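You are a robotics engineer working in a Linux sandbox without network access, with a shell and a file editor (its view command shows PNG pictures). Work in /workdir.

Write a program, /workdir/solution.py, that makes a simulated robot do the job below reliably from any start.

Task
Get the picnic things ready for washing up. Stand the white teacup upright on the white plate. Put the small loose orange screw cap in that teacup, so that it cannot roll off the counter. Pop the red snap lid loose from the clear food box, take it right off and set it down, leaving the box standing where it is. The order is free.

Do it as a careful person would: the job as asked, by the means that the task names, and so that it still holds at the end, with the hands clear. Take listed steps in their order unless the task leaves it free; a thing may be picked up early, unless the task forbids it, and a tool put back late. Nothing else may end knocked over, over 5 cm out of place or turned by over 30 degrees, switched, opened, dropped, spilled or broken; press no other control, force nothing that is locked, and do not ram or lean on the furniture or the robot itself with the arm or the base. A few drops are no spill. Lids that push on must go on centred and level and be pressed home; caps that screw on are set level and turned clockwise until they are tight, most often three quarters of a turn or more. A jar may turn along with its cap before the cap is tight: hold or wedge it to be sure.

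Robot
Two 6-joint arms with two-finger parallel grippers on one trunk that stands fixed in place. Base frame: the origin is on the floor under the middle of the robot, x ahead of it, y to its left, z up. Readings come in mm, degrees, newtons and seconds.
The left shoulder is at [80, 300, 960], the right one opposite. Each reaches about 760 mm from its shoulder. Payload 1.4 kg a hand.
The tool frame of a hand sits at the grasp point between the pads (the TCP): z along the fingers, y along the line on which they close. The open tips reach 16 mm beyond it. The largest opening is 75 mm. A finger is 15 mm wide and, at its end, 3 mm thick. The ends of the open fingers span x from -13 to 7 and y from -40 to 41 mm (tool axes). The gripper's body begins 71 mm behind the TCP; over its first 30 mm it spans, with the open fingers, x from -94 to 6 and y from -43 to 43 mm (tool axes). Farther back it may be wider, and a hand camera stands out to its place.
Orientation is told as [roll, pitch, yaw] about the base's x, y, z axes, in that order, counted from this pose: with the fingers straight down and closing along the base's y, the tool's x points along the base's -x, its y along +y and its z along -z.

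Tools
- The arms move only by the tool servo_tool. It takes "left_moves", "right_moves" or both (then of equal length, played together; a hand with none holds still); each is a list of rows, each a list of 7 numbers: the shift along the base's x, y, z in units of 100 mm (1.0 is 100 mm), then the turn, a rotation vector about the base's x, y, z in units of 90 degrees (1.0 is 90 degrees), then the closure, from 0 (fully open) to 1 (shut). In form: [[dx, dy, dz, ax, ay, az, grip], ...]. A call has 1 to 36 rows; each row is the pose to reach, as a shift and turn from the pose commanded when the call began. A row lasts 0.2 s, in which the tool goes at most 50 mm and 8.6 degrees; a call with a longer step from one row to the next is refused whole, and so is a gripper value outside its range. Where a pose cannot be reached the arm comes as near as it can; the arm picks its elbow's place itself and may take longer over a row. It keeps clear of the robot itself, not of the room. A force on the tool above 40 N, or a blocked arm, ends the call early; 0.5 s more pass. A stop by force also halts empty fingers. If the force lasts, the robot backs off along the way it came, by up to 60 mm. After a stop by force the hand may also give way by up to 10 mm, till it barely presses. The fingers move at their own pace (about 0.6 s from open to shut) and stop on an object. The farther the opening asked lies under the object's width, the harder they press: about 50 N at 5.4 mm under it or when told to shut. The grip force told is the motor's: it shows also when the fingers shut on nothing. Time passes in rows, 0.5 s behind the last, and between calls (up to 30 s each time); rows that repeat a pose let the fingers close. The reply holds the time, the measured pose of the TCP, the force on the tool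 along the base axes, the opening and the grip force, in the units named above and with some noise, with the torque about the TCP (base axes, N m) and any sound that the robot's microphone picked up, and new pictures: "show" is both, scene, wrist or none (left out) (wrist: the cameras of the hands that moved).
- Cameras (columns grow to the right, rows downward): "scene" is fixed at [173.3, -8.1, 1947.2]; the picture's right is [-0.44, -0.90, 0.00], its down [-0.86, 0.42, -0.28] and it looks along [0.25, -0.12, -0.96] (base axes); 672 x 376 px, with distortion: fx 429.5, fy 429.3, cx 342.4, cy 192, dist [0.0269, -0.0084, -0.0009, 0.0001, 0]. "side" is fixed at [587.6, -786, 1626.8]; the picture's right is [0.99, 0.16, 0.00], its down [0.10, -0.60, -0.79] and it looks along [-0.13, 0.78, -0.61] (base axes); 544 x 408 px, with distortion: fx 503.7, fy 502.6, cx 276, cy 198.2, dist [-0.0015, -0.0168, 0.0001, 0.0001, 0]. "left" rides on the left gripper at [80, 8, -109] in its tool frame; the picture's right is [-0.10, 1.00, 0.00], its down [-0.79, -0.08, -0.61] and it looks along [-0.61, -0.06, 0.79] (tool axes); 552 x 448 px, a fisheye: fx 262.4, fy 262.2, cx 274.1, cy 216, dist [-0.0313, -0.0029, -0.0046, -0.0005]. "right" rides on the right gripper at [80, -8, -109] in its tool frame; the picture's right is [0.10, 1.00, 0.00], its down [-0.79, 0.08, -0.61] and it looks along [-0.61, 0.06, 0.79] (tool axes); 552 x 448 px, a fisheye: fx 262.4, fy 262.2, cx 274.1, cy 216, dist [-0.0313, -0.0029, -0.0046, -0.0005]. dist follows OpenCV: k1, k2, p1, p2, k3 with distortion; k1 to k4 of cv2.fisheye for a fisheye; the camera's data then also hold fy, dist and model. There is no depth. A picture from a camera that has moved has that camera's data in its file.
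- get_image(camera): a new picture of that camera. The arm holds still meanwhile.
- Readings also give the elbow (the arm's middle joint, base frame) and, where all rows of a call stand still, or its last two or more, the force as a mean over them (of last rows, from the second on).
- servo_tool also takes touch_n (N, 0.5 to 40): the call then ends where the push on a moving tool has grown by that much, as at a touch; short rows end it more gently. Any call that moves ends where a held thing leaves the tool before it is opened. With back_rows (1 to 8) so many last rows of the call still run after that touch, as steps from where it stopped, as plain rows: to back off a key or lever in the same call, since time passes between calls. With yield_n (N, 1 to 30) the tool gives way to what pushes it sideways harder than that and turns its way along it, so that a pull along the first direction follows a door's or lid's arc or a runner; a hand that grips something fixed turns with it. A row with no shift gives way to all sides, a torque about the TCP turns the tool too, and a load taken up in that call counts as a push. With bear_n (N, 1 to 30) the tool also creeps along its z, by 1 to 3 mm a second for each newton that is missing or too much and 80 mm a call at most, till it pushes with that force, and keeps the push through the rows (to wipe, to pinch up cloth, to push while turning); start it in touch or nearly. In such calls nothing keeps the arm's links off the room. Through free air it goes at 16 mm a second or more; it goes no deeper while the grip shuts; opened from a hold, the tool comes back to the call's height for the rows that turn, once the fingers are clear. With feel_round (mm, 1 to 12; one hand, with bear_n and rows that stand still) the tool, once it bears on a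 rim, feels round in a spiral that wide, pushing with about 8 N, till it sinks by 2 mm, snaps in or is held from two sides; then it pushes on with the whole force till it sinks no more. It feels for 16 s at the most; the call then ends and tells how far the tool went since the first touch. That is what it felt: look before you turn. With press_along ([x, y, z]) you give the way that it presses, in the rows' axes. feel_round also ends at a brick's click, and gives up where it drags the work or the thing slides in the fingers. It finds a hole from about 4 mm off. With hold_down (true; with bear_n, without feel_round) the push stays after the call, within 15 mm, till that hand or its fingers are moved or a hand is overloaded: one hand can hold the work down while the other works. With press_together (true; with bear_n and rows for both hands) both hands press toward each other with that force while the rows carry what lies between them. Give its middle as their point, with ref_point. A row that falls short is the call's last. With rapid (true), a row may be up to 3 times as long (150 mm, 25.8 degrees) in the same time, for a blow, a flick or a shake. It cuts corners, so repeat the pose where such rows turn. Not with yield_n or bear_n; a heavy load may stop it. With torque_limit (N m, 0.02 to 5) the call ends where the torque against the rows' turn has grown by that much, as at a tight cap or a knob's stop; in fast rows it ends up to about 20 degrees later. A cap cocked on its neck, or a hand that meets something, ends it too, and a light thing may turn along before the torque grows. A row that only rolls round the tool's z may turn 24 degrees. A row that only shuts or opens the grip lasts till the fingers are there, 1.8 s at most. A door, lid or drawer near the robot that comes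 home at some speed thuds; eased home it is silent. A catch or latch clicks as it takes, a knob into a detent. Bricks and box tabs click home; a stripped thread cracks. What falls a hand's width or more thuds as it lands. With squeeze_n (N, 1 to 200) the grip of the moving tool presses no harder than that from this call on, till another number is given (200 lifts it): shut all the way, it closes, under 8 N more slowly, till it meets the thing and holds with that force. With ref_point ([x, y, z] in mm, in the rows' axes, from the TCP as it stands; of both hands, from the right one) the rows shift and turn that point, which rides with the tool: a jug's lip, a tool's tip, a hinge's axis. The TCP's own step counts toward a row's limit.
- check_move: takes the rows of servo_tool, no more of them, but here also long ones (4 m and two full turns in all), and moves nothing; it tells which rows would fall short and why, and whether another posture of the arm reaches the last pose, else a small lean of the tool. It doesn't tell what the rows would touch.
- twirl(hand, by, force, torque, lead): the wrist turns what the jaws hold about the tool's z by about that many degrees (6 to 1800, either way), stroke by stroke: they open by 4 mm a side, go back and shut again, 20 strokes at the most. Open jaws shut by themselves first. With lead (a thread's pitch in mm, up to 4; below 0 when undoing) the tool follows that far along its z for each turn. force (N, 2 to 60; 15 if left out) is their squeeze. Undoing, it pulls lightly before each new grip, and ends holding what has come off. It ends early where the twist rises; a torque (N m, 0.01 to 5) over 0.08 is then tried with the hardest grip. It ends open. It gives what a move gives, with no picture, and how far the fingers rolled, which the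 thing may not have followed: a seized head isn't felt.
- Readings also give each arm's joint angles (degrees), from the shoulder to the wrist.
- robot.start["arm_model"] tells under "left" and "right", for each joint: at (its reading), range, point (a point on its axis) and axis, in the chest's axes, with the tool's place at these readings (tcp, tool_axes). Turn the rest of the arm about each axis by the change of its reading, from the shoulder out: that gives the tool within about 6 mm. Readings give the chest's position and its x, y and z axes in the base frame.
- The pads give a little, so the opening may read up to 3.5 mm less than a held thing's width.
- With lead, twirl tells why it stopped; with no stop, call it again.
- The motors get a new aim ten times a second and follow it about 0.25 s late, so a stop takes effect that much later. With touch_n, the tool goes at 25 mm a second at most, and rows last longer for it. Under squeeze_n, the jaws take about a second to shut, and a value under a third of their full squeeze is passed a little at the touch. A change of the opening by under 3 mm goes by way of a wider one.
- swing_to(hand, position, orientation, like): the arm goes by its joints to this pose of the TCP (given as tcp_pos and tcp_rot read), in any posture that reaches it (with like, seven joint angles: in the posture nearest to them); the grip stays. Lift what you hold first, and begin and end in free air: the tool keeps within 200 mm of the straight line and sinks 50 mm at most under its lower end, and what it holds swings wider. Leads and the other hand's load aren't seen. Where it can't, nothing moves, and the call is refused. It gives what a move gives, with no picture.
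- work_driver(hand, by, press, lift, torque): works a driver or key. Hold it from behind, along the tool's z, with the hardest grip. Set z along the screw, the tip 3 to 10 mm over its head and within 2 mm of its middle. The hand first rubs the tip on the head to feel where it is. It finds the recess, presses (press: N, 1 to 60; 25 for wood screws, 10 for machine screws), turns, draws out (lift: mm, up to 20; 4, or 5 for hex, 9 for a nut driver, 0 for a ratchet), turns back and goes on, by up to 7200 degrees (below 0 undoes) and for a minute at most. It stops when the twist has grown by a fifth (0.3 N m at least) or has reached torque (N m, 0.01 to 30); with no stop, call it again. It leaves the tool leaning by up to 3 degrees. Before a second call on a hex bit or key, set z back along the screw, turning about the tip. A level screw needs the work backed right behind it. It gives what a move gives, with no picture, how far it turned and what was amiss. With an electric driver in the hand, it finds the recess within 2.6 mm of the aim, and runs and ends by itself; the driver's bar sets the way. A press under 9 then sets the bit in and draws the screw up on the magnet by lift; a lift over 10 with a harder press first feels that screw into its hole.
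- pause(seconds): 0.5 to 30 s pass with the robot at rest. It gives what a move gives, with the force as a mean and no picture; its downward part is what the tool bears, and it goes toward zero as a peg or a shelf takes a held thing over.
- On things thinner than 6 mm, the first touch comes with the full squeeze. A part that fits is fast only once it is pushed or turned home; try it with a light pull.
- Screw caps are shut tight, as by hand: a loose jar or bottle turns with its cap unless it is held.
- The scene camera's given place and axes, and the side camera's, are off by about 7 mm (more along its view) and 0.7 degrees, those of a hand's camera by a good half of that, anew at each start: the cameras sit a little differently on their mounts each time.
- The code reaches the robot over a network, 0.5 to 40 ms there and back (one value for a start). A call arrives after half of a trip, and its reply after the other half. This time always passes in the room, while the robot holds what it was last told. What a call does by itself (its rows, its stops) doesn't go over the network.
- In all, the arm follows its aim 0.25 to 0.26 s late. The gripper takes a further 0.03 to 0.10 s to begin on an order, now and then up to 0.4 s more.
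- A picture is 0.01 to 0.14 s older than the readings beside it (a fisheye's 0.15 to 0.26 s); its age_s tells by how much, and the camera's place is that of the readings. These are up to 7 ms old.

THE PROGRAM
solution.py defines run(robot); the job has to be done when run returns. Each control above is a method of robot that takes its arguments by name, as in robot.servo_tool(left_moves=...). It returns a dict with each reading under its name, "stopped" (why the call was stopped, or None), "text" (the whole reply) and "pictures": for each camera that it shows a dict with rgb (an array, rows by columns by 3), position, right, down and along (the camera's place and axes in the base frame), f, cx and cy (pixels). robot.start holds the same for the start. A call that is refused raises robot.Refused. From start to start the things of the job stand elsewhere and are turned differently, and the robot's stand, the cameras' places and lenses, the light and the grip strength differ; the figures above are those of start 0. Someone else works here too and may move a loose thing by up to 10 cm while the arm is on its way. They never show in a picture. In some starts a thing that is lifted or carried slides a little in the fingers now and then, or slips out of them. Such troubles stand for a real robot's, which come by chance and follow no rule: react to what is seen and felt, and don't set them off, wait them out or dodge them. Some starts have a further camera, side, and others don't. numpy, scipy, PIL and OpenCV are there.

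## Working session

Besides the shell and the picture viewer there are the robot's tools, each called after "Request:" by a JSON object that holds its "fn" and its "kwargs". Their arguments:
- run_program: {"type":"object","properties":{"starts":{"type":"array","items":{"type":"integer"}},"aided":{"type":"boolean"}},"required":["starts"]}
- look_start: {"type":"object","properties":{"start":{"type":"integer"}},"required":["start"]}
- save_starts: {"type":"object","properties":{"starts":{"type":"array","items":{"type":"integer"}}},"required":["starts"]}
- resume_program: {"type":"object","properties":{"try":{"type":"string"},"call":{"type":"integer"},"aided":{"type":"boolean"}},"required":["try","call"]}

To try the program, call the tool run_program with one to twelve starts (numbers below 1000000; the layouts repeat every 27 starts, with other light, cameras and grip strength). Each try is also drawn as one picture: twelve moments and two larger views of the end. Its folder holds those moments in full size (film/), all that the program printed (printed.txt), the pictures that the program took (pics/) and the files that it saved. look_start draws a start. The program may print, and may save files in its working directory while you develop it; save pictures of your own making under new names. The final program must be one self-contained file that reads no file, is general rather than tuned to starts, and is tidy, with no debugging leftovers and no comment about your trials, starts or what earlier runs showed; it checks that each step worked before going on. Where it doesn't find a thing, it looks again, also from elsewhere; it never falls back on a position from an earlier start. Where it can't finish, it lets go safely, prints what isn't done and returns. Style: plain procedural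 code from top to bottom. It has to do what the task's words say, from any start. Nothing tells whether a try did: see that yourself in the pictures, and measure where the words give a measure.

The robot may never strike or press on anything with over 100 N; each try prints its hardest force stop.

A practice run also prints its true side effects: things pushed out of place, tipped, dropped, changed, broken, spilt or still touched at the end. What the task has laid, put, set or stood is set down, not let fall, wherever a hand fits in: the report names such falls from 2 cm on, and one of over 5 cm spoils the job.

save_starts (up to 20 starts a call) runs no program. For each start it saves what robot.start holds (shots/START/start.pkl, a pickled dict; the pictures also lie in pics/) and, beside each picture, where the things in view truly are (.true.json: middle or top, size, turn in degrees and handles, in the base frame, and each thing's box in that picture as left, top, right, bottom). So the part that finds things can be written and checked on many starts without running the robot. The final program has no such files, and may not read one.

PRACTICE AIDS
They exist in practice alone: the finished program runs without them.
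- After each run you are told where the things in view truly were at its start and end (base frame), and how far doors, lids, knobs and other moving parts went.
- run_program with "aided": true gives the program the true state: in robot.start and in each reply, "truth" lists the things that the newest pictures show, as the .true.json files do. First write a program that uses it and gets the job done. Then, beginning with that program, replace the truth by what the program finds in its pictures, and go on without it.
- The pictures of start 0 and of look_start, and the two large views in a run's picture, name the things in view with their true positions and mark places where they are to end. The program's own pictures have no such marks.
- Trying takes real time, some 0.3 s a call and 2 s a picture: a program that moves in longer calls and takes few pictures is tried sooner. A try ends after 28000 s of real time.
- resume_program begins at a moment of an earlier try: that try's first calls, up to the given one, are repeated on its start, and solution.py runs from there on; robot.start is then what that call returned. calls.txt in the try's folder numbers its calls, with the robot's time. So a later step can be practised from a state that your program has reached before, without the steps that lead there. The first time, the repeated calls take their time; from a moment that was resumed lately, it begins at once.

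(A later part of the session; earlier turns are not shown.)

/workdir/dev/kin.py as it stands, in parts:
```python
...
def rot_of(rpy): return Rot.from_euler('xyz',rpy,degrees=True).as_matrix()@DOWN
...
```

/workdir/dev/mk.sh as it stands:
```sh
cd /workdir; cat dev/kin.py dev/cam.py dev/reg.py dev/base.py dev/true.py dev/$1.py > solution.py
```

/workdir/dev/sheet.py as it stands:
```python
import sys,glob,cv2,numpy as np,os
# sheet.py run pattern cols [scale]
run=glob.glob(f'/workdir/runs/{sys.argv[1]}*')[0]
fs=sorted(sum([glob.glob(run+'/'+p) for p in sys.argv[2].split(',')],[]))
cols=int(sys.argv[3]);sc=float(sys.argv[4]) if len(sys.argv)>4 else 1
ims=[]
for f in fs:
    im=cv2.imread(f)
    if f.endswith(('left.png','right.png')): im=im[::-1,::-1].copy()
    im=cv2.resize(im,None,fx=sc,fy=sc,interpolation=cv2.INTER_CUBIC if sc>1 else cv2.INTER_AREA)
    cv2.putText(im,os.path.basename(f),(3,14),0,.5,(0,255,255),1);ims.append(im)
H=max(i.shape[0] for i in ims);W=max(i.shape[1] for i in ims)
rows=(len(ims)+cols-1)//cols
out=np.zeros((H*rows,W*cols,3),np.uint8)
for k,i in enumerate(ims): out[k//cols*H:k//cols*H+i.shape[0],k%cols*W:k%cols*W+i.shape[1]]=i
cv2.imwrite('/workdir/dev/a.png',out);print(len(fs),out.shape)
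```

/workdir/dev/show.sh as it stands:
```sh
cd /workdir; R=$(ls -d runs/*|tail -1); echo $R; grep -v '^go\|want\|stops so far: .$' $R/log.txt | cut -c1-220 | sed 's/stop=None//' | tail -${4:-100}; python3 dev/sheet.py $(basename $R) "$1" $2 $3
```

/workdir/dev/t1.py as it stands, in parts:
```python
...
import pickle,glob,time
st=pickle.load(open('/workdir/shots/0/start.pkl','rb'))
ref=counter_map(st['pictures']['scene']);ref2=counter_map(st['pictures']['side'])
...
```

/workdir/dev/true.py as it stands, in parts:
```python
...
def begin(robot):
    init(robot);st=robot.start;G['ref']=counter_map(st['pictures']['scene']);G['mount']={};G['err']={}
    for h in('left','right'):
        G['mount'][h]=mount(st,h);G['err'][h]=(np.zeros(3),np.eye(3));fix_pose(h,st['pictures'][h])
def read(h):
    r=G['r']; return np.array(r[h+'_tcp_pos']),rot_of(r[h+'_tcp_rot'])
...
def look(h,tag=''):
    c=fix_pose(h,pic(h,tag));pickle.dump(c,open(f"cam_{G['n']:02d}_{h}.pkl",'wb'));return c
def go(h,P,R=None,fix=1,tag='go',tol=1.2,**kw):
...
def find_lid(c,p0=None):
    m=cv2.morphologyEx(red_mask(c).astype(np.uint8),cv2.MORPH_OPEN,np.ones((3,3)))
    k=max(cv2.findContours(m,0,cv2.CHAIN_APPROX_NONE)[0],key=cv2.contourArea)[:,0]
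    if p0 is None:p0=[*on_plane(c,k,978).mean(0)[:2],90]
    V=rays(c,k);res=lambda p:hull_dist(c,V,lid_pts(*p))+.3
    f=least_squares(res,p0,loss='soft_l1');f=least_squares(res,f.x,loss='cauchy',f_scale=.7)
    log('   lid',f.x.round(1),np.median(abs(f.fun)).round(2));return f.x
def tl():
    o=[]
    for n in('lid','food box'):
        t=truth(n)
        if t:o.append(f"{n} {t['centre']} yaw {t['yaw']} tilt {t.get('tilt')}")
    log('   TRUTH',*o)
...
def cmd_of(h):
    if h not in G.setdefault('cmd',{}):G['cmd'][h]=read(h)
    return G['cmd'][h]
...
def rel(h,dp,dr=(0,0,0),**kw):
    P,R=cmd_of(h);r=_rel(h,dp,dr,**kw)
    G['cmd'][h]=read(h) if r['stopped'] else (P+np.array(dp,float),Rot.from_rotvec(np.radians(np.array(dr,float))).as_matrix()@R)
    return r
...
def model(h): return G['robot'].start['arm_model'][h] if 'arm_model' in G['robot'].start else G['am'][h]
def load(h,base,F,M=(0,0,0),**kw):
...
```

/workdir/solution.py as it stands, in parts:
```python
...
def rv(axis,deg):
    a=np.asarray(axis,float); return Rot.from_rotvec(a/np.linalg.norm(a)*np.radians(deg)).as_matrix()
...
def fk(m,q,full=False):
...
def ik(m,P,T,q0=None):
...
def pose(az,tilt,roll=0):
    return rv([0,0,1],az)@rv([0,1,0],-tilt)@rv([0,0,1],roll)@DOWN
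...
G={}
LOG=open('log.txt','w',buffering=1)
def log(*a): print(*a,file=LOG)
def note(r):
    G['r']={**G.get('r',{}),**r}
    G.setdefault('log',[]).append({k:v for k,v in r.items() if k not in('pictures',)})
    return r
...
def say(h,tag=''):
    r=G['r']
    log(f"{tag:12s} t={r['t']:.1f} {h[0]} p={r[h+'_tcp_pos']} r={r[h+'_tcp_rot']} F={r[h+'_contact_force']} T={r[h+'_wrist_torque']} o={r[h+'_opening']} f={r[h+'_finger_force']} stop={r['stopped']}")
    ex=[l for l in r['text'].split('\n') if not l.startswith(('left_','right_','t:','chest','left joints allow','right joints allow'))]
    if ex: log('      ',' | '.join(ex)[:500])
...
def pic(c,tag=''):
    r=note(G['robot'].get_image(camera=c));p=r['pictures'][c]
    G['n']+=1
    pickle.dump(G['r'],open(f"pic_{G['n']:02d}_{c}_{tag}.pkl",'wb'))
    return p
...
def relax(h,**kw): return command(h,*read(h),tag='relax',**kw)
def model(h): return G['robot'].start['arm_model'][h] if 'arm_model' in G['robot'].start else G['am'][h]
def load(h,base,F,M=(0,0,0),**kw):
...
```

```bash
cd /workdir; cat >> dev/true.py <<'EOF'
def best_ik(h,P,R,near=None):
    m=model(h);lo,hi=np.array(m['range']).T;q0=np.array(G['r'][h+'_joint angles']) if near is None else np.array(near,float);out=[]
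    az=np.degrees(np.arctan2(P[1]-m['point'][0][1],P[0]-60))*m['axis'][0][2]
    for seed in [q0]+[[az,50,0,40,a,b,c] for a in(-40,40) for b in(50,130) for c in(-90,0,90)]:
        q,e=ik(m,P,R,seed)
        if e<1: out.append((np.abs(q-q0).sum()+50*np.maximum(0,8-np.minimum(q-lo,hi-q)[[0,1,3,4,5,6]]).sum(),q))
    return min(out,key=lambda t:t[0])[1] if out else None
def travel(h,P,R,near=None,grip=None,step=40,turn=8,**kw):
    dp,dR=G['err'][h];P=np.array(P,float)-dp;R=dR.T@R;m=model(h)
    q0=np.array(G['r'][h+'_joint angles']);q1=best_ik(h,P,R,near);log('   travel',h,q0,'->',None if q1 is None else q1.round())
    if grip is not None:G['grip'][h]=grip
    p0,t0=read(h);f0,r0=fk(m,q0);ep=p0-f0;er=Rot.from_matrix(t0@r0.T).as_rotvec()
    path=[]
    for s in np.linspace(0,1,201):
        p,t=fk(m,q0+s*(q1-q0));path.append((p+ep*(1-s),Rot.from_rotvec(er*(1-s)).as_matrix()@t))
    keep=[path[0]]
    for a,b in zip(path[:-1],path[1:]):
        if np.linalg.norm(b[0]-keep[-1][0])>step or np.degrees(Rot.from_matrix(b[1]@keep[-1][1].T).magnitude())>turn:keep.append(a)
    keep.append(path[-1])
    while len(keep)>1:
        (p0,t0),part=keep[0],keep[1:17];keep=keep[16:]
        rows=[[*map(float,(p-p0)/100),*map(float,np.degrees(Rot.from_matrix(t@t0.T).as_rotvec())/90),float(G['grip'][h])] for p,t in part]
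        c=cmd_of(h);r=note(G['robot'].servo_tool(**{h+'_moves':rows},**kw));say(h,'travel')
        G['cmd'][h]=(c[0]+part[-1][0]-p0,part[-1][1]@t0.T@c[1])
    log('      joints',r[h+'_joint angles'])
EOF
cat > dev/e6.py <<'EOF'
def run(robot):
    begin(robot);h='right'
    L=find_lid(robot.start['pictures']['scene'])
    travel(h,[430,L[1],1060],pose(0,40));L=find_lid(look(h),L)
    az=74;R=pose(az,40,180);a=np.array([np.cos(np.radians(az)),np.sin(np.radians(az)),0]);c=np.array([a[1],-a[0],0]);O=np.array([L[0],L[1],0])
    travel(h,O-130*a+12*c+[0,0,1030],R);L=find_lid(look(h),L)
    go(h,O-110*a+12*c+[0,0,945],R);look(h);O=np.array([L[0],L[1],0])
    go(h,O-90*a+12*c+[0,0,931],R,fix=3);look(h);pic('side')
    go(h,O-75*a+12*c+[0,0,931],R,fix=2,step=5);look(h)
    go(h,O-58*a+12*c+[0,0,931],R,fix=2,step=5);look(h);tl();pic('side')
    rel(h,[0,0,0],grip=1,hold=5,tag='shut');look(h);tl();pic('side')
    base=read(h)
    for N in (3,6,9,12):
        F=np.array([0,0,-N]);load(h,base,F,np.cross([0,.115,0],F),step=5,turn=2);look(h);tl()
    pic('side')
EOF
sh dev/mk.sh e6; python3 - <<'EOF'
exec(open('/workdir/solution.py').read().replace("open('log.txt'","open('/tmp/log.txt'"))
s=pickle.load(open('/workdir/shots/0/start.pkl','rb'))
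class Rb: start=s
G['robot']=Rb;G['r']=s
for az in (60,66,70,74,80):
  a=np.array([np.cos(np.radians(az)),np.sin(np.radians(az)),0]);c=np.array([a[1],-a[0],0]);O=np.array([580,-250,0])
  for d,z in((130,1030),(110,945),(58,931)):
    q=best_ik('right',O-d*a+12*c+[0,0,z],pose(az,40,180));print(az,d,None if q is None else q.round())
EOF
```

```text
60 130 [-26.  38.   0.  57.  81.  50.  96.]
60 110 [-23.  39.   0.  76.  59.  50.  99.]
60 58 [-17.  40.   0.  77.  52.  51. 107.]
66 130 None
66 110 [-23.  47.   0.  61.  71.  50.  91.]
66 58 [-17.  47.   0.  65.  62.  50.  99.]
70 130 None
70 110 [-23.  55.   0.  48.  80.  50.  86.]
70 58 [-17.  52.   0.  55.  70.  50.  94.]
74 130 None
74 110 None
74 58 [-17.  59.   0.  42.  79.  50.  89.]
80 130 None
80 110 None
80 58 None
```

```bash
cd /workdir; sed -i 's/az=74;/az=68;/; s/travel(h,O-130\*a+12\*c+\[0,0,1030\],R)/travel(h,O-130*a+12*c+[0,0,1020],pose(58,40,180))/' dev/e6.py; sh dev/mk.sh e6
```

```text
(no output)
```

Request:
{"fn": "run_program", "kwargs": {"starts": [0], "aided": true}}

```text
start 0: the program ran to its end; ended at 33 s after 34 calls; force stops 0; side effects: food box was pushed out of place; picture: runs/010_start0/film.png
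truly, at the start (base frame, mm): teacup middle [444.0, 112.0, 945.0], turned -178.0 degrees; side plate middle [620.0, -10.0, 924.0], turned -90.0 degrees; orange bottle cap middle [481.0, -83.0, 922.0], turned 51.0 degrees; food box middle [580.0, -250.0, 944.0], turned -90.0 degrees; blue snack bag middle [482.0, 606.0, 940.0], turned 166.0 degrees; lid middle [580.0, -250.0, 973.0], turned -90.0 degrees; towel drawer middle [629.0, 399.0, 783.0], slid to -0.0 (shut 0.0, open 450.0)
truly, at the end (base frame, mm): teacup middle [444.0, 112.0, 945.0], turned -178.0 degrees; side plate middle [620.0, -10.0, 924.0], turned -90.0 degrees; orange bottle cap middle [481.0, -83.0, 922.0], turned 51.0 degrees; food box middle [613.0, -209.0, 944.0], turned -128.0 degrees; lid middle [613.0, -209.0, 973.0], turned -128.0 degrees; kitchen scale tare button middle [694.0, -375.0, 933.0], slid to -0.0 (shut 0.0, open 2.0); kitchen scale middle [780.0, -320.0, 923.0], turned -90.0 degrees; slice of bread middle [719.0, -520.0, 933.0]; bread board middle [720.0, -520.0, 920.0], turned -90.0 degrees; kettle switch middle [783.0, -88.0, 952.0], turned to 0.0 degrees (shut 0.0, open 14.0); blue snack bag middle [482.0, 606.0, 940.0], turned 166.0 degrees; cereal bowl middle [920.0, -500.0, 948.0], turned -90.0 degrees; kettle middle [880.0, -63.0, 1028.0], turned -90.0 degrees; jar of rice middle [965.0, -250.0, 993.0], turned -90.0 degrees; kettle base middle [880.0, -32.0, 925.0], turned -90.0 degrees; oil bottle middle [975.0, -360.0, 1023.0], turned -90.0 degrees
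truly, parts that move: towel drawer slides from 0 (shut) to 450 (open) mm: -0 at the start, -0 to -0 on the way, -0 at the end; kitchen scale tare button slides from 0 (shut) to 2 (open) mm: -0 at the start, -0 to -0 on the way, -0 at the end; kettle switch turns from 0 (shut) to 14 (open) degrees: 0 at the start, 0 to 0 on the way, 0 at the end; toaster cancel button slides from 0 (shut) to 2 (open) mm: -0 at the start, -0 to -0 on the way, -0 at the end
```

```bash
cd /workdir; sh dev/show.sh 'pics/*side.png,pics/*right.png' 4 0.7
```

```text
runs/010_start0
   look left 63 true [ 306.9  305.  1031.6] [-2.  -1.4  2.2] moved [1.3 4.2 0. ]
   look right 46 true [ 259.4 -442.8 1026.7] [3.2 1.5 1.2] moved [17.4 21.6 -7.4]
   lid [ 587.9 -238.    91. ] 0.8
   travel right [-36.2   1.3   0.   90.7  86.4  89.7 -36. ] -> [ 11.  -9.   0. 100.  46. 101.   7.]
travel       t=3.5 r p=[413.9, -258.1, 1066.2] r=[-5.5, -42.5, 2.4] F=[3.9, 0.1, 2.9] T=[-0.02, 0.11, -0.01] o=75.1 f=0.2 
      joints [11.2, -7.9, 0.0, 99.8, 46.6, 101.4, 6.6]
   look right 193 true [ 424.6 -253.3 1049.1] [ -5.9 -37.8   4.4] moved [ -6.7 -16.8  -9.7]
   lid [ 588.4 -238.9   90.3] 0.45
   travel right [ 11.2  -7.9   0.   99.8  46.6 101.4   6.6] -> [-25.  35.   0.  64.  70.  48. 101.]
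travel       t=8.0 r p=[524.6, -338.3, 1041.6] r=[18.3, 33.6, -101.1] F=[-8.1, 5.8, -4.5] T=[-0.14, -0.03, -0.01] o=75.1 f=0.1 
travel       t=9.1 r p=[537.4, -369.1, 1039.6] r=[5.7, 42.0, -120.1] F=[-8.3, 6.4, -3.4] T=[-0.12, -0.06, -0.02] o=75.1 f=0.0 
      joints [-25.3, 33.8, 0.0, 64.0, 70.4, 49.1, 101.4]
   look right 157 true [ 552.2 -350.5 1028.9] [ 1.000e-01  4.240e+01 -1.226e+02] moved [ 4.  13.8  6.4]
   lid [ 587.8 -237.7   91.6] 0.7
   look right 112 true [ 558.7 -347.4  948.9] [   0.3   40.8 -112.1] moved [-1.2 -1.2  4.7]
   look right 89 true [ 564.5 -323.7  929. ] [  -0.3   39.3 -112. ] moved [-0.9  0.1 -2.1]
   look right 92 true [ 570.  -313.4  930.6] [  -0.2   40.2 -112.3] moved [-0.5 -2.6 -0.2]
   look right 66 true [ 577.2 -296.7  929.8] [   0.2   39.9 -111.8] moved [-0.3  0.3 -0.9]
   TRUTH lid [580.0, -250.0, 973.0] yaw -90.0 tilt 0 food box [580.0, -250.0, 944.0] yaw -90.0 tilt 0
shut         t=24.4 r p=[564.4, -308.3, 938.8] r=[5.1, 39.5, -109.1] F=[-1.1, 0.0, -0.6] T=[-0.06, -0.02, 0.0] o=0.0 f=38.6 
   look right 100 true [ 576.1 -292.7  930.5] [-1.000e-01  4.000e+01 -1.116e+02] moved [-0.2  0.5  0.7]
   TRUTH lid [613.0, -209.0, 973.0] yaw -128.0 tilt 0 food box [613.0, -209.0, 944.0] yaw -128.0 tilt 0
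   load [ 0  0 -3] [-0.34  0.    0.  ] dq [ 0.   0.9  0.   0.5 -0.   4.2 -0.6] dp [ -4.  -7. -20.]
load         t=26.5 r p=[563.5, -311.0, 935.0] r=[5.5, 37.9, -108.7] F=[-1.8, 1.1, 3.3] T=[-0.05, 0.04, -0.03] o=0.0 f=38.7 
      off [-0.9 -2.7 -3.8] [-1.6  0.2  0.1] dq [-0.  -0.1  0.   0.2 -0.1  1.6 -0.5]
   look right 90 true [ 574.8 -292.4  927.4] [   0.3   38.8 -110.8] moved [-0.4  2.9  0.8]
   TRUTH lid [613.0, -209.0, 973.0] yaw -128.0 tilt 0 food box [613.0, -209.0, 944.0] yaw -128.0 tilt 0
   load [ 0  0 -6] [-0.69  0.    0.  ] dq [ 0.   1.9  0.   1.1 -0.1  8.5 -1.3] dp [ -8. -15. -39.]
load         t=28.5 r p=[563.6, -311.9, 933.0] r=[5.9, 37.2, -108.3] F=[-1.6, 1.2, 5.6] T=[0.17, 0.06, 0.01] o=0.0 f=38.7 
      off [-0.8 -3.6 -5.8] [-2.4  0.1  0.3] dq [ 0.1 -0.   0.   0.2 -0.2  2.2 -0.8]
   look right 93 true [ 574.9 -292.   927.2] [   0.5   38.3 -110.3] moved [-0.   1.3  1.8]
   TRUTH lid [613.0, -209.0, 973.0] yaw -128.0 tilt 0 food box [613.0, -209.0, 944.0] yaw -128.0 tilt 0
   load [ 0  0 -9] [-1.04  0.    0.  ] dq [ 0.   2.8  0.   1.6 -0.1 12.7 -1.9] dp [-14. -22. -58.]
load         t=30.5 r p=[563.8, -312.4, 931.9] r=[6.7, 36.2, -107.2] F=[3.0, -0.4, 9.4] T=[0.25, 0.07, -0.03] o=0.0 f=39.1 
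      off [-0.6 -4.1 -6.9] [-3.5 -0.2  0.9] dq [ 0.2 -0.   0.  -0.1 -0.2  3.2 -1.5]
   look right 88 true [ 575.1 -290.4  927. ] [   1.5   37.2 -108.6] moved [0.  2.1 0.9]
   TRUTH lid [613.0, -209.0, 973.0] yaw -128.0 tilt 0 food box [613.0, -209.0, 944.0] yaw -128.0 tilt 0
   load [  0   0 -12] [-1.38  0.    0.  ] dq [ 0.   3.7  0.   2.1 -0.2 16.9 -2.5] dp [-20. -31. -76.]
load         t=32.6 r p=[563.8, -313.1, 930.9] r=[7.8, 34.8, -105.9] F=[-0.7, 2.1, 12.1] T=[0.29, 0.18, 0.02] o=0.0 f=38.6 
      off [-0.6 -4.8 -7.9] [-5.1 -0.6  1.6] dq [ 0.4 -0.2  0.  -0.2 -0.4  4.5 -2.3]
   look right 97 true [ 574.9 -291.7  927.7] [   2.8   36.6 -107.4] moved [-0.2 -0.6  1.7]
   TRUTH lid [613.0, -209.0, 973.0] yaw -128.0 tilt 0 food box [613.0, -209.0, 944.0] yaw -128.0 tilt 0
17 (1570, 1544, 3)
```

View /workdir/dev/a.png

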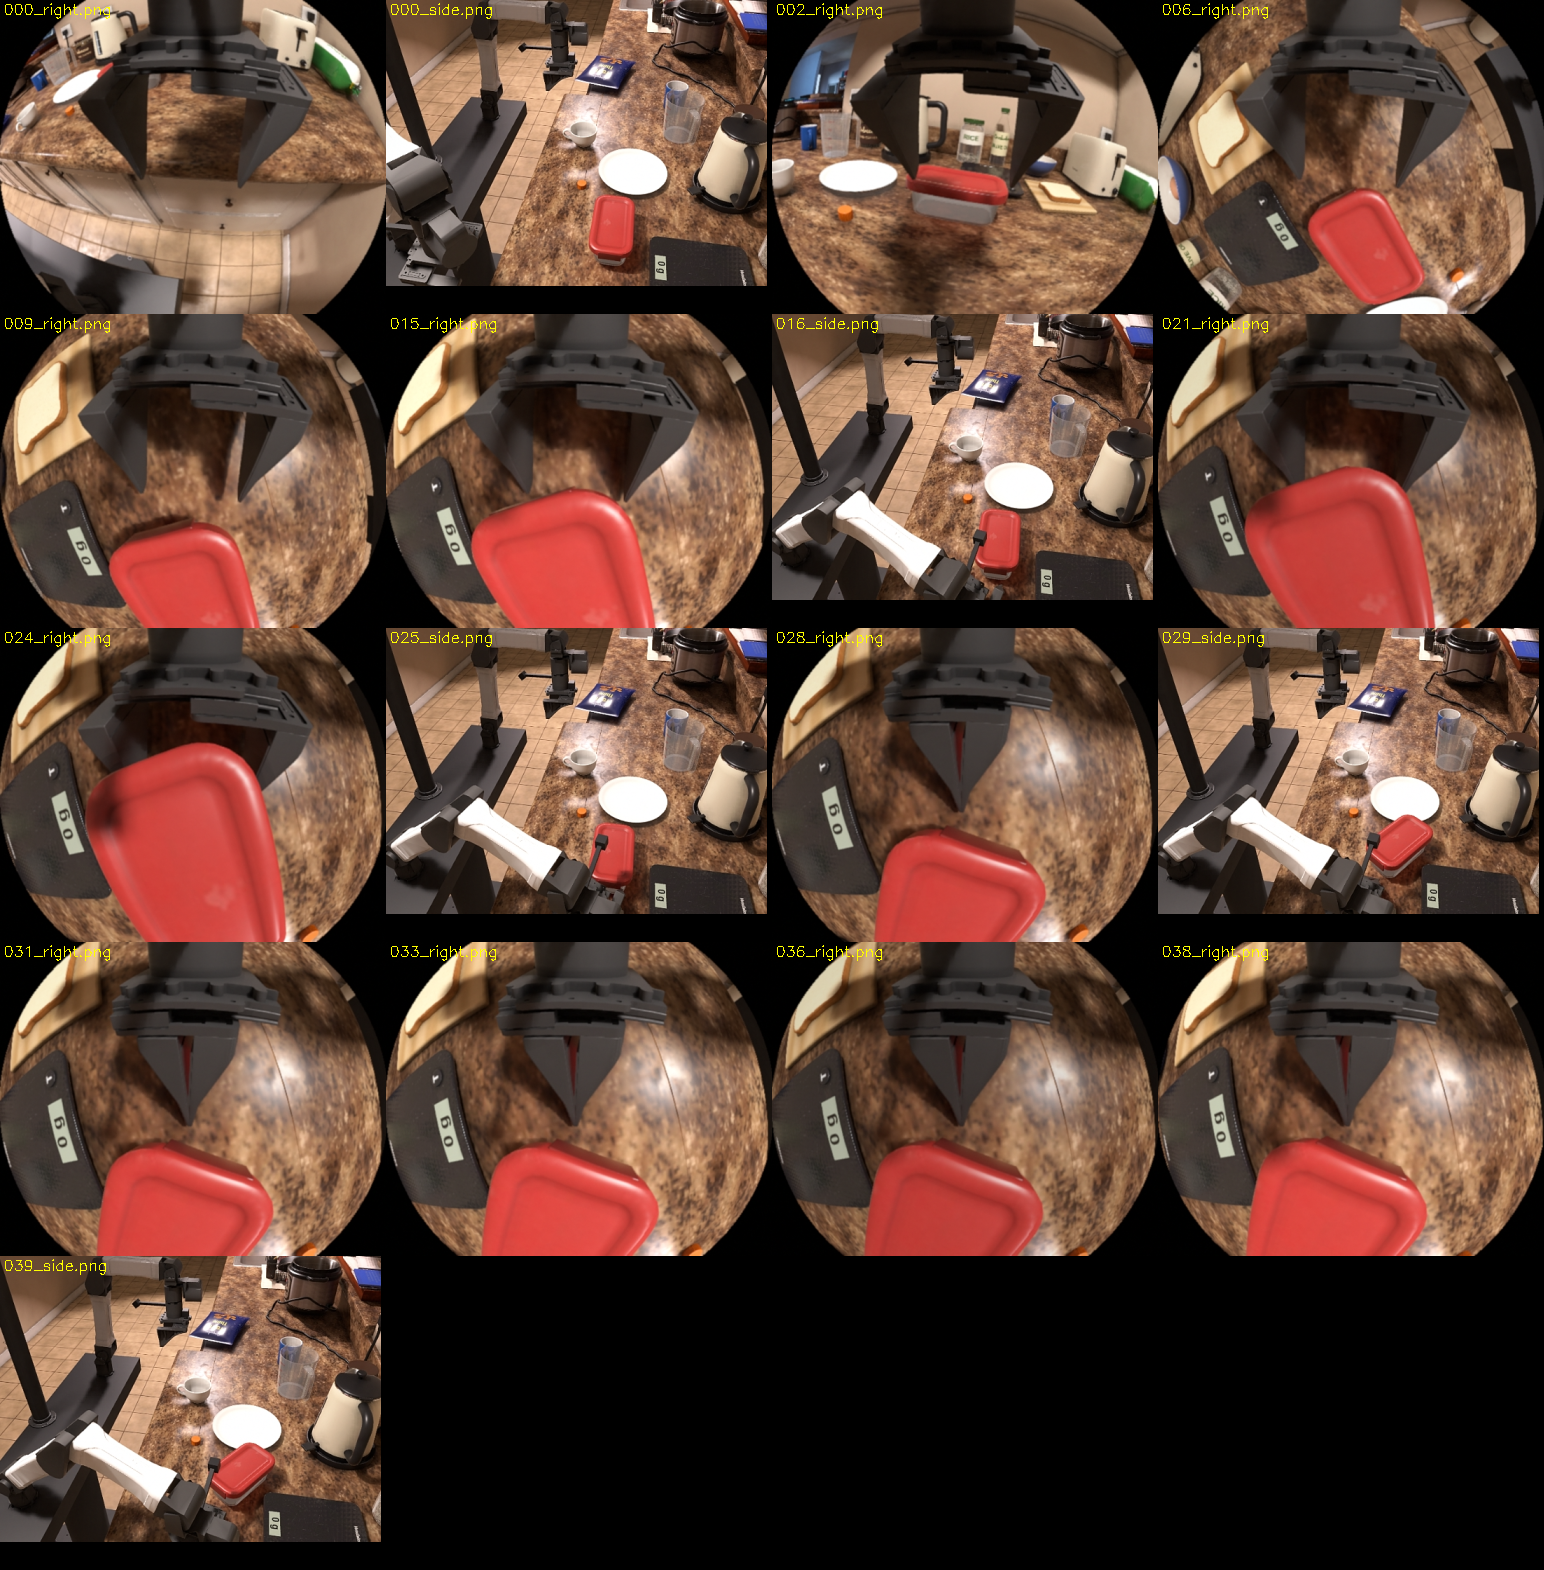

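```bash
cd /workdir; cat > dev/t10.py <<'EOF'
exec(open('/workdir/solution.py').read().replace("open('log.txt'","open('/tmp/log.txt'"))
s=pickle.load(open('/workdir/shots/0/start.pkl','rb'))
class Rb: start=s
G['robot']=Rb;G['r']=s
m=s['arm_model']['right']
for end in (1,-1):
 for by in(-150,-200,-250,-300,-350):
  for tilt in (40,45):
    o=[]
    for lean in(0,5,10,15,20):
        best=None;q=[-17*end,45,0,60,60,90-40*end,95*end]
        for az in range(40,101,2):
            R=rv([0,0,1],end*(az-90))@rv([0,1,0],-lean)@pose(90*end,tilt,180)
            q2,e=ik(m,np.array([580,by-end*60,930]),R,q)
            if e<1 and q2[3]>15 and q2[4]<85: best=az;q=q2
        o.append(best)
    print(end,by,tilt,o)
EOF
python3 dev/t10.py
```

```text
1 -150 40 [84, 88, 94, 98, 100]
1 -150 45 [84, 88, 92, 96, 100]
1 -200 40 [80, 84, 90, 94, 98]
1 -200 45 [80, 84, 88, 92, 96]
1 -250 40 [74, 80, 84, 88, 92]
1 -250 45 [74, 78, 82, 86, 90]
1 -300 40 [68, 74, 78, 82, 86]
1 -300 45 [68, 72, 76, 80, 84]
1 -350 40 [62, 66, 70, 76, 80]
1 -350 45 [62, 66, 70, 74, 78]
-1 -150 40 [44, 50, 54, 58, 62]
-1 -150 45 [46, 50, 54, 58, 60]
-1 -200 40 [54, 58, 62, 68, 72]
-1 -200 45 [54, 58, 62, 66, 70]
-1 -250 40 [62, 66, 70, 76, 80]
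-1 -250 45 [62, 66, 70, 74, 78]
-1 -300 40 [68, 74, 78, 82, 86]
-1 -300 45 [68, 72, 76, 80, 84]
-1 -350 40 [74, 80, 84, 88, 92]
-1 -350 45 [74, 78, 82, 86, 90]<string>:31: RuntimeWarning: divide by zero encountered in scalar divide
```

```bash
cd /workdir; cat > dev/e7.py <<'EOF'
def run(robot):
    begin(robot);h='right'
    L=find_lid(robot.start['pictures']['scene'])
    travel(h,[430,L[1],1060],pose(0,40));L=find_lid(look(h),L)
    az=86;R=rv([0,0,1],az-90)@rv([0,1,0],-8)@pose(90,42,180);a=np.array([np.cos(np.radians(az)),np.sin(np.radians(az)),0]);O=np.array([L[0],L[1],0])
    travel(h,O+[-20,-130,1010],pose(62,40,180));L=find_lid(look(h),L)
    go(h,O+[-5,-115,945],R);look(h)
    go(h,O+[-1,-95,933],R,fix=3);look(h)
    go(h,O+[0,-78,933],R,fix=2,step=5);look(h);tl()
    go(h,O+[0,-60,933],R,fix=2,step=5);look(h);tl();pic('side')
    rel(h,[0,0,0],grip=1,hold=5,tag='shut',squeeze_n=10);look(h);tl()
    rel(h,[0,0,0],grip=1,hold=5,tag='shut',squeeze_n=25);look(h);tl()
    rel(h,[0,0,0],grip=1,hold=5,tag='shut',squeeze_n=200);look(h);tl();pic('side')
EOF
sh dev/mk.sh e7
```

```text
(no output)
```

Request:
{"fn": "run_program", "kwargs": {"starts": [3], "aided": true}}

```text
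start 3: the program ran to its end; ended at 35 s after 29 calls; force stops 1, the hardest at 40 N; side effects: none; picture: runs/011_start3/film.png
truly, at the start (base frame, mm): teacup middle [607.0, 277.0, 945.0], turned 9.0 degrees; side plate middle [540.0, 109.0, 924.0], turned 91.0 degrees; orange bottle cap middle [496.0, -64.0, 922.0], turned -62.0 degrees; food box middle [580.0, -200.0, 944.0], turned -90.0 degrees; blue snack bag middle [482.0, 656.0, 940.0], turned 166.0 degrees; towel drawer middle [629.0, 449.0, 783.0], slid to -0.0 (shut 0.0, open 450.0); lid middle [580.0, -200.0, 973.0], turned -90.0 degrees
truly, at the end (base frame, mm): teacup middle [607.0, 277.0, 945.0], turned 9.0 degrees; side plate middle [540.0, 109.0, 924.0], turned 91.0 degrees; orange bottle cap middle [496.0, -64.0, 922.0], turned -62.0 degrees; food box middle [587.0, -171.0, 944.0], turned -92.0 degrees; lid middle [587.0, -171.0, 973.0], turned -92.0 degrees; kitchen scale tare button middle [694.0, -325.0, 933.0], slid to -0.0 (shut 0.0, open 2.0); kitchen scale middle [780.0, -270.0, 923.0], turned -90.0 degrees; slice of bread middle [719.0, -470.0, 933.0]; bread board middle [720.0, -470.0, 920.0], turned -90.0 degrees; kettle switch middle [783.0, -38.0, 952.0], turned to 0.0 degrees (shut 0.0, open 14.0); egg middle [920.0, -450.0, 943.0], turned -90.0 degrees; cereal bowl middle [920.0, -450.0, 948.0], turned -90.0 degrees; jar of rice middle [965.0, -200.0, 993.0], turned -90.0 degrees; kettle middle [880.0, -13.0, 1028.0], turned -90.0 degrees; oil bottle middle [975.0, -310.0, 1023.0], turned -90.0 degrees; blue snack bag middle [482.0, 656.0, 940.0], turned 166.0 degrees
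truly, parts that move: towel drawer slides from 0 (shut) to 450 (open) mm: -0 at the start, -0 to -0 on the way, -0 at the end; kitchen scale tare button slides from 0 (shut) to 2 (open) mm: -0 at the start, -0 to -0 on the way, -0 at the end; kettle switch turns from 0 (shut) to 14 (open) degrees: 0 at the start, 0 to 0 on the way, 0 at the end; toaster cancel button slides from 0 (shut) to 2 (open) mm: -0 at the start, -0 to -0 on the way, -0 at the end
```

```bash
cd /workdir; sh dev/show.sh 'pics/*side.png,pics/*right.png' 4 0.6
```

```text
runs/011_start3
   look left 68 true [ 293.8  310.7 1036.7] [ 1.   1.5 -1.4] moved [-12.5   8.1   3.7]
   look right 59 true [ 225.  -466.2 1033.8] [-0.2 -1.4  1.4] moved [-12.6  -4.9  -0.3]
   lid [ 574.8 -202.7   88.9] 1.22
   travel right [-36.2   1.4   0.   90.8  87.6  89.8 -35.9] -> [ 18.   4.   0.  88.  51. 102.  16.]
travel       t=3.4 r p=[440.3, -198.6, 1060.2] r=[0.4, -38.3, -1.8] F=[0.3, -0.3, 0.5] T=[-0.08, 0.1, 0.04] o=75.1 f=0.1 
      joints [18.2, 3.7, 0.0, 87.7, 51.8, 101.9, 15.9]
   look right 148 true [ 428.2 -202.2 1061.7] [ -0.9 -39.1   0.4] moved [0.5 1.4 1.9]
   lid [ 573.2 -202.3   89.3] 0.69
   travel right [ 18.2   3.7   0.   87.7  51.8 101.9  15.9] -> [-19.  44.   0.  53.  76.  50. 103.]
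travel       t=7.7 r p=[556.7, -303.0, 1014.9] r=[7.9, 35.1, -106.3] F=[0.0, -0.2, 0.2] T=[-0.04, 0.04, 0.04] o=75.1 f=0.1 
travel       t=8.7 r p=[566.5, -327.9, 1011.6] r=[-0.8, 39.5, -119.4] F=[6.6, -2.9, 2.6] T=[-0.1, 0.08, 0.03] o=75.1 f=0.0 
      joints [-18.9, 44.7, 0.0, 50.5, 77.2, 51.1, 102.9]
   look right 164 true [ 556.2 -328.2 1011.8] [   1.4   39.  -116.6] moved [ 1.8  3.3 -1.4]
   lid [ 570.5 -202.9   90.4] 1.17
       right hand out of reach, approached as far as the arm can: row 3 (row 3: joint 4 at its end (1 is at the shoulder); short by 7.0 mm and 3.0 degrees)
       right hand out of reach, approached as far as the arm can: row 1 (row 1: joint 4 at its end (1 is at the shoulder); short by 6.0 mm and 2.0 degrees)
   look right 149 true [ 562.9 -323.8  966.6] [  7.4  41.1 -97.9] moved [ 0.7 -3.2  1.3]
       right hand out of reach, approached as far as the arm can: row 2 (row 2: joint 4 at its end (1 is at the shoulder); short by 21.0 mm and 5.0 degrees)
       right hand out of reach, approached as far as the arm can: row 1 (row 1: joint 4 at its end (1 is at the shoulder); short by 8.0 mm and 2.0 degrees)
       right hand out of reach, approached as far as the arm can: row 1 (row 1: joint 4 at its end (1 is at the shoulder); short by 7.0 mm and 2.0 degrees)
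       right hand out of reach, approached as far as the arm can: row 1 (row 1: joint 4 at its end (1 is at the shoulder); short by 5.0 mm and 1.0 degrees)
   look right 110 true [ 566.6 -304.7  945.4] [ 10.7  41.2 -89.4] moved [ 0.1  0.  -1.7]
   look right 106 true [ 573.5 -291.2  944.4] [ 11.1  40.2 -88.1] moved [ 0.5 -2.3  1.7]
   TRUTH lid [580.0, -200.0, 973.0] yaw -90.0 tilt 0 food box [580.0, -200.0, 944.0] yaw -90.0 tilt 0
   look right 108 true [ 578.8 -270.9  946.9] [ 14.1  40.3 -85.1] moved [ 0.1 -1.4  1.8]
   TRUTH lid [584.0, -193.0, 973.0] yaw -90.0 tilt 0 food box [584.0, -193.0, 944.0] yaw -90.0 tilt 0
shut         t=29.3 r p=[578.4, -259.1, 940.2] r=[4.8, 42.1, -92.6] F=[-10.5, 2.6, -1.1] T=[-0.05, 0.01, -0.07] o=31.9 f=0.2 stop=stopped in row 1 (right hand): the force on the tool passed its limit at 40 N (the reading
       stops so far: 1, the hardest at 40 N | stopped in row 1 (right hand): the force on the tool passed its limit at 40 N (the readings are from after the stop); the commanded pose is now the measured one
   look right 125 true [ 569.2 -266.3  942.1] [  7.   41.5 -90.9] moved [-0.4 -0.  -1.5]
   TRUTH lid [586.0, -171.0, 973.0] yaw -93.0 tilt 0 food box [586.0, -171.0, 944.0] yaw -93.0 tilt 0
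shut         t=31.9 r p=[582.1, -260.1, 942.3] r=[7.3, 42.6, -90.9] F=[0.7, -0.6, 1.0] T=[-0.02, -0.01, 0.01] o=0.0 f=29.6 
       stops so far: 1, the hardest at 40 N
   look right 118 true [ 573.  -262.2  942.1] [  9.6  41.6 -88.4] moved [ 0.1  5.1 -2.1]
   TRUTH lid [587.0, -171.0, 973.0] yaw -92.0 tilt 0 food box [587.0, -171.0, 944.0] yaw -92.0 tilt 0
shut         t=34.2 r p=[582.1, -260.1, 942.2] r=[7.2, 42.6, -90.9] F=[1.4, 0.1, -0.1] T=[-0.01, -0.01, 0.02] o=0.0 f=30.0 
       stops so far: 1, the hardest at 40 N
   look right 123 true [ 572.9 -262.2  941.8] [  9.5  41.7 -88.4] moved [-0.1 -0.  -0.2]
   TRUTH lid [587.0, -171.0, 973.0] yaw -92.0 tilt 0 food box [587.0, -171.0, 944.0] yaw -92.0 tilt 0
13 (1076, 1324, 3)
```

View /workdir/dev/a.png

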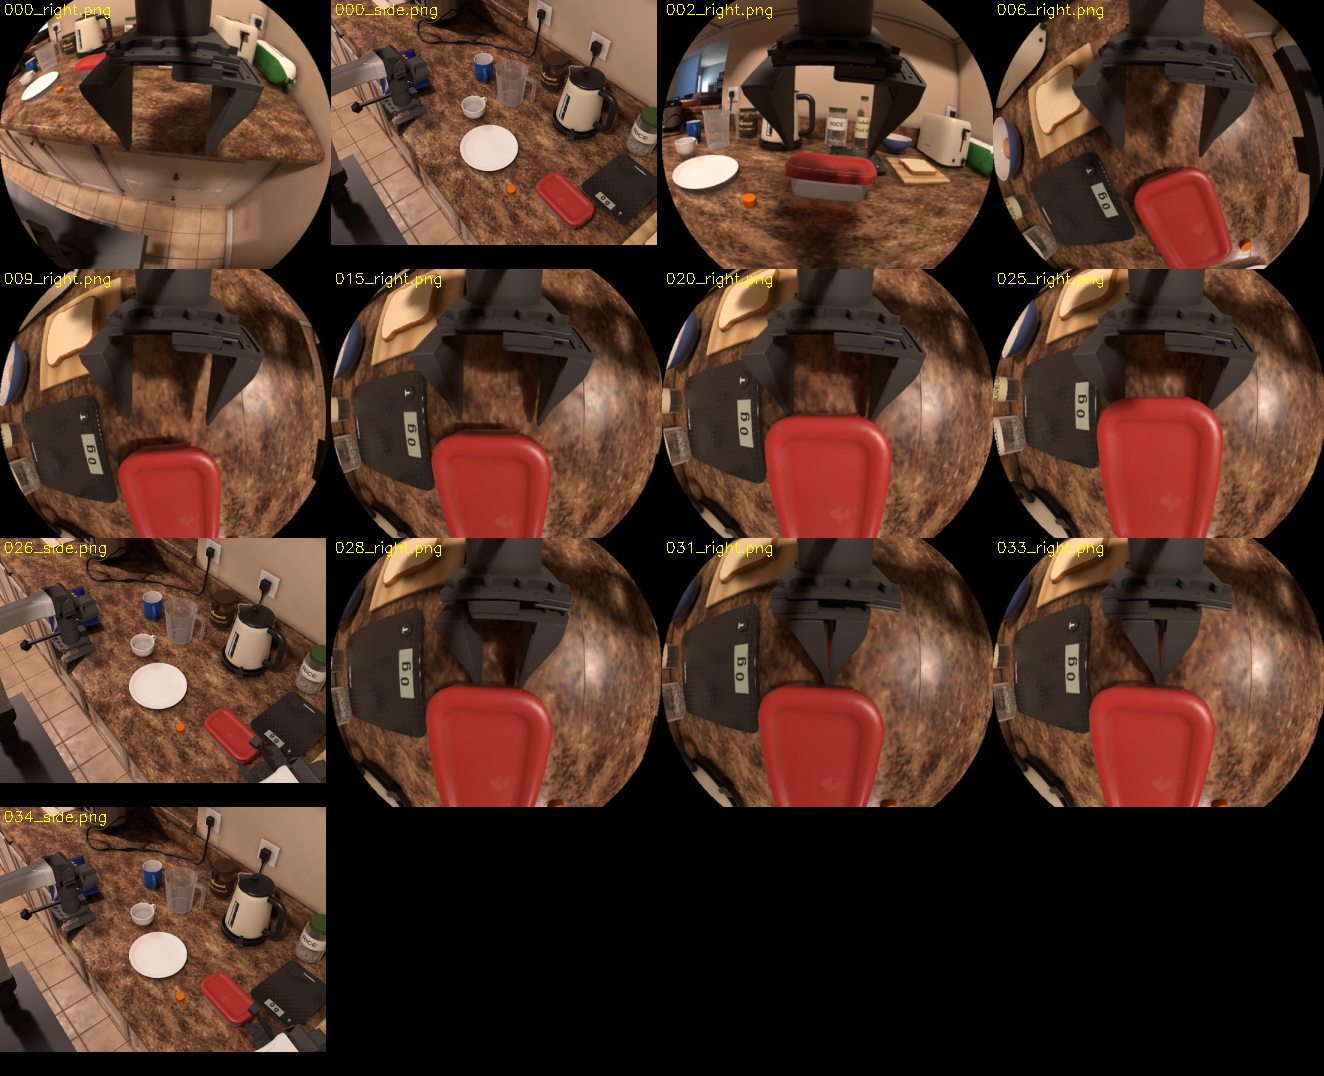

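```bash
cd /workdir; grep -v 'stops so far' runs/011_start3/log.txt | sed -n 14,62p | cut -c1-170; python3 - <<'EOF'
exec(open('/workdir/dev/kin.py').read())
for p,r in(([573.5,-291.2,944.4],[11.1,40.2,-88.1]),([578.8,-270.9,946.9],[14.1,40.3,-85.1]),([573,-262,942],[9.6,41.6,-88.4]),([574.9,-291.7,927.7],[2.8,36.6,-107.4]),([574.8,-292.4,927.4],[.3,38.8,-110.8])):
    R=rot_of(r);print([(p+R@np.array(v))[2].round(1) for v in([-94,43,-71],[-94,-43,-71],[-94,61,-71],[-94,-61,-71],[-1,38,14],[-1,-38,14])])
EOF
```

```text
   lid [ 570.5 -202.9   90.4] 1.17
go           t=10.8 r p=[572.9, -321.2, 968.6] r=[4.3, 41.7, -101.9] F=[-6.4, 3.0, -0.7] T=[-0.01, 0.03, -0.04] o=75.1 f=0.1 stop=None
       right hand out of reach, approached as far as the arm can: row 3 (row 3: joint 4 at its end (1 is at the shoulder); short by 7.0 mm and 3.0 degrees)
go           t=11.6 r p=[572.5, -320.3, 965.1] r=[4.8, 42.1, -100.4] F=[-11.7, 4.7, -3.1] T=[-0.09, -0.03, -0.05] o=75.1 f=0.0 stop=None
       right hand out of reach, approached as far as the arm can: row 1 (row 1: joint 4 at its end (1 is at the shoulder); short by 6.0 mm and 2.0 degrees)
      at [ 562.2 -320.6  965.3] want [ 568.2 -317.3  945. ]
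   look right 149 true [ 562.9 -323.8  966.6] [  7.4  41.1 -97.9] moved [ 0.7 -3.2  1.3]
go           t=13.3 r p=[575.1, -305.6, 947.5] r=[6.6, 42.3, -95.2] F=[-5.9, 1.0, -0.5] T=[-0.03, 0.05, 0.0] o=75.1 f=0.1 stop=None
       right hand out of reach, approached as far as the arm can: row 2 (row 2: joint 4 at its end (1 is at the shoulder); short by 21.0 mm and 5.0 degrees)
go           t=14.1 r p=[577.7, -303.1, 945.4] r=[8.1, 42.0, -93.1] F=[-3.7, -0.5, 1.0] T=[-0.16, 0.1, -0.03] o=75.1 f=0.1 stop=None
       right hand out of reach, approached as far as the arm can: row 1 (row 1: joint 4 at its end (1 is at the shoulder); short by 8.0 mm and 2.0 degrees)
go           t=14.8 r p=[577.2, -302.2, 945.2] r=[8.1, 42.2, -92.5] F=[-5.9, 0.2, 1.6] T=[-0.25, 0.16, -0.05] o=75.1 f=0.0 stop=None
       right hand out of reach, approached as far as the arm can: row 1 (row 1: joint 4 at its end (1 is at the shoulder); short by 7.0 mm and 2.0 degrees)
go           t=15.6 r p=[576.1, -301.2, 945.6] r=[8.5, 42.2, -91.7] F=[2.2, -3.1, 5.9] T=[-0.43, 0.39, 0.04] o=75.1 f=0.0 stop=None
       right hand out of reach, approached as far as the arm can: row 1 (row 1: joint 4 at its end (1 is at the shoulder); short by 5.0 mm and 1.0 degrees)
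      at [ 566.5 -304.7  947.1] want [ 572.2 -297.3  933. ]
   look right 110 true [ 566.6 -304.7  945.4] [ 10.7  41.2 -89.4] moved [ 0.1  0.  -1.7]
go           t=18.1 r p=[580.3, -286.9, 943.2] r=[9.0, 41.1, -89.8] F=[-0.5, -5.8, 9.3] T=[-1.32, 0.74, 0.2] o=75.1 f=0.0 stop=None
go           t=19.2 r p=[580.7, -286.6, 942.4] r=[8.9, 41.1, -89.9] F=[-6.7, -4.5, 10.4] T=[-1.33, 0.78, 0.16] o=75.1 f=0.1 stop=None
go           t=20.1 r p=[582.5, -285.4, 942.9] r=[9.2, 41.3, -89.9] F=[-2.3, -8.4, 13.9] T=[-1.88, 1.11, 0.29] o=75.0 f=0.1 stop=None
      at [ 573.  -288.9  942.7] want [ 573.2 -280.3  933. ]
   look right 106 true [ 573.5 -291.2  944.4] [ 11.1  40.2 -88.1] moved [ 0.5 -2.3  1.7]
   TRUTH lid [580.0, -200.0, 973.0] yaw -90.0 tilt 0 food box [580.0, -200.0, 944.0] yaw -90.0 tilt 0
go           t=23.1 r p=[587.9, -268.5, 945.0] r=[10.9, 42.3, -88.0] F=[-8.5, -8.0, 16.6] T=[-2.17, 1.07, 0.37] o=75.0 f=0.1 stop=None
go           t=24.2 r p=[587.7, -264.3, 944.3] r=[11.6, 41.6, -87.1] F=[-7.1, -11.3, 19.1] T=[-2.39, 1.23, 0.54] o=74.7 f=0.1 stop=None
go           t=25.4 r p=[587.7, -263.7, 943.5] r=[11.6, 41.6, -87.1] F=[-8.9, -11.7, 21.8] T=[-2.83, 1.39, 0.67] o=74.6 f=0.0 stop=None
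      at [ 578.7 -269.5  945. ] want [ 573.2 -262.3  933. ]
   look right 108 true [ 578.8 -270.9  946.9] [ 14.1  40.3 -85.1] moved [ 0.1 -1.4  1.8]
   TRUTH lid [584.0, -193.0, 973.0] yaw -90.0 tilt 0 food box [584.0, -193.0, 944.0] yaw -90.0 tilt 0
shut         t=29.3 r p=[578.4, -259.1, 940.2] r=[4.8, 42.1, -92.6] F=[-10.5, 2.6, -1.1] T=[-0.05, 0.01, -0.07] o=31.9 f=0.2 stop=stopped in row 1 (right hand): the force
   look right 125 true [ 569.2 -266.3  942.1] [  7.   41.5 -90.9] moved [-0.4 -0.  -1.5]
   TRUTH lid [586.0, -171.0, 973.0] yaw -93.0 tilt 0 food box [586.0, -171.0, 944.0] yaw -93.0 tilt 0
shut         t=31.9 r p=[582.1, -260.1, 942.3] r=[7.3, 42.6, -90.9] F=[0.7, -0.6, 1.0] T=[-0.02, -0.01, 0.01] o=0.0 f=29.6 stop=None
   look right 118 true [ 573.  -262.2  942.1] [  9.6  41.6 -88.4] moved [ 0.1  5.1 -2.1]
   TRUTH lid [587.0, -171.0, 973.0] yaw -92.0 tilt 0 food box [587.0, -171.0, 944.0] yaw -92.0 tilt 0
shut         t=34.2 r p=[582.1, -260.1, 942.2] r=[7.2, 42.6, -90.9] F=[1.4, 0.1, -0.1] T=[-0.01, -0.01, 0.02] o=0.0 f=30.0 stop=None
   look right 123 true [ 572.9 -262.2  941.8] [  9.5  41.7 -88.4] moved [-0.1 -0.  -0.2]
   TRUTH lid [587.0, -171.0, 973.0] yaw -92.0 tilt 0 food box [587.0, -171.0, 944.0] yaw -92.0 tilt 0
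[np.float64(943.3), np.float64(930.6), np.float64(945.9), np.float64(928.0), np.float64(938.8), np.float64(927.7)]
[np.float64(946.6), np.float64(930.6), np.float64(950.0), np.float64(927.3), np.float64(943.0), np.float64(928.8)]
[np.float64(937.3), np.float64(926.6), np.float64(939.5), np.float64(924.3), np.float64(935.8), np.float64(926.3)]
[np.float64(930.3), np.float64(926.9), np.float64(931.0), np.float64(926.2), np.float64(917.4), np.float64(914.4)]
[np.float64(924.0), np.float64(923.7), np.float64(924.1), np.float64(923.6), np.float64(916.0), np.float64(915.7)]
```

```bash
cd /workdir; ls runs/011_start3/film; python3 -c "
import cv2,numpy as np
a=cv2.imread('start0/pics/000_side.png');print(a.shape)
b=cv2.resize(a[0:150,170:310],None,fx=5,fy=5,interpolation=cv2.INTER_CUBIC)
c=cv2.resize(a[250:400,0:140],None,fx=5,fy=5,interpolation=cv2.INTER_CUBIC)
cv2.imwrite('dev/a.png',(255*(np.hstack([b,c])/255)**.6).astype('uint8'))"
```

```text
00_0s.png
01_8s.png
02_8s.png
03_13s.png
04_13s.png
05_19s.png
06_19s.png
07_25s.png
08_25s.png
09_32s.png
10_32s.png
11_35s.png
(408, 544, 3)
```

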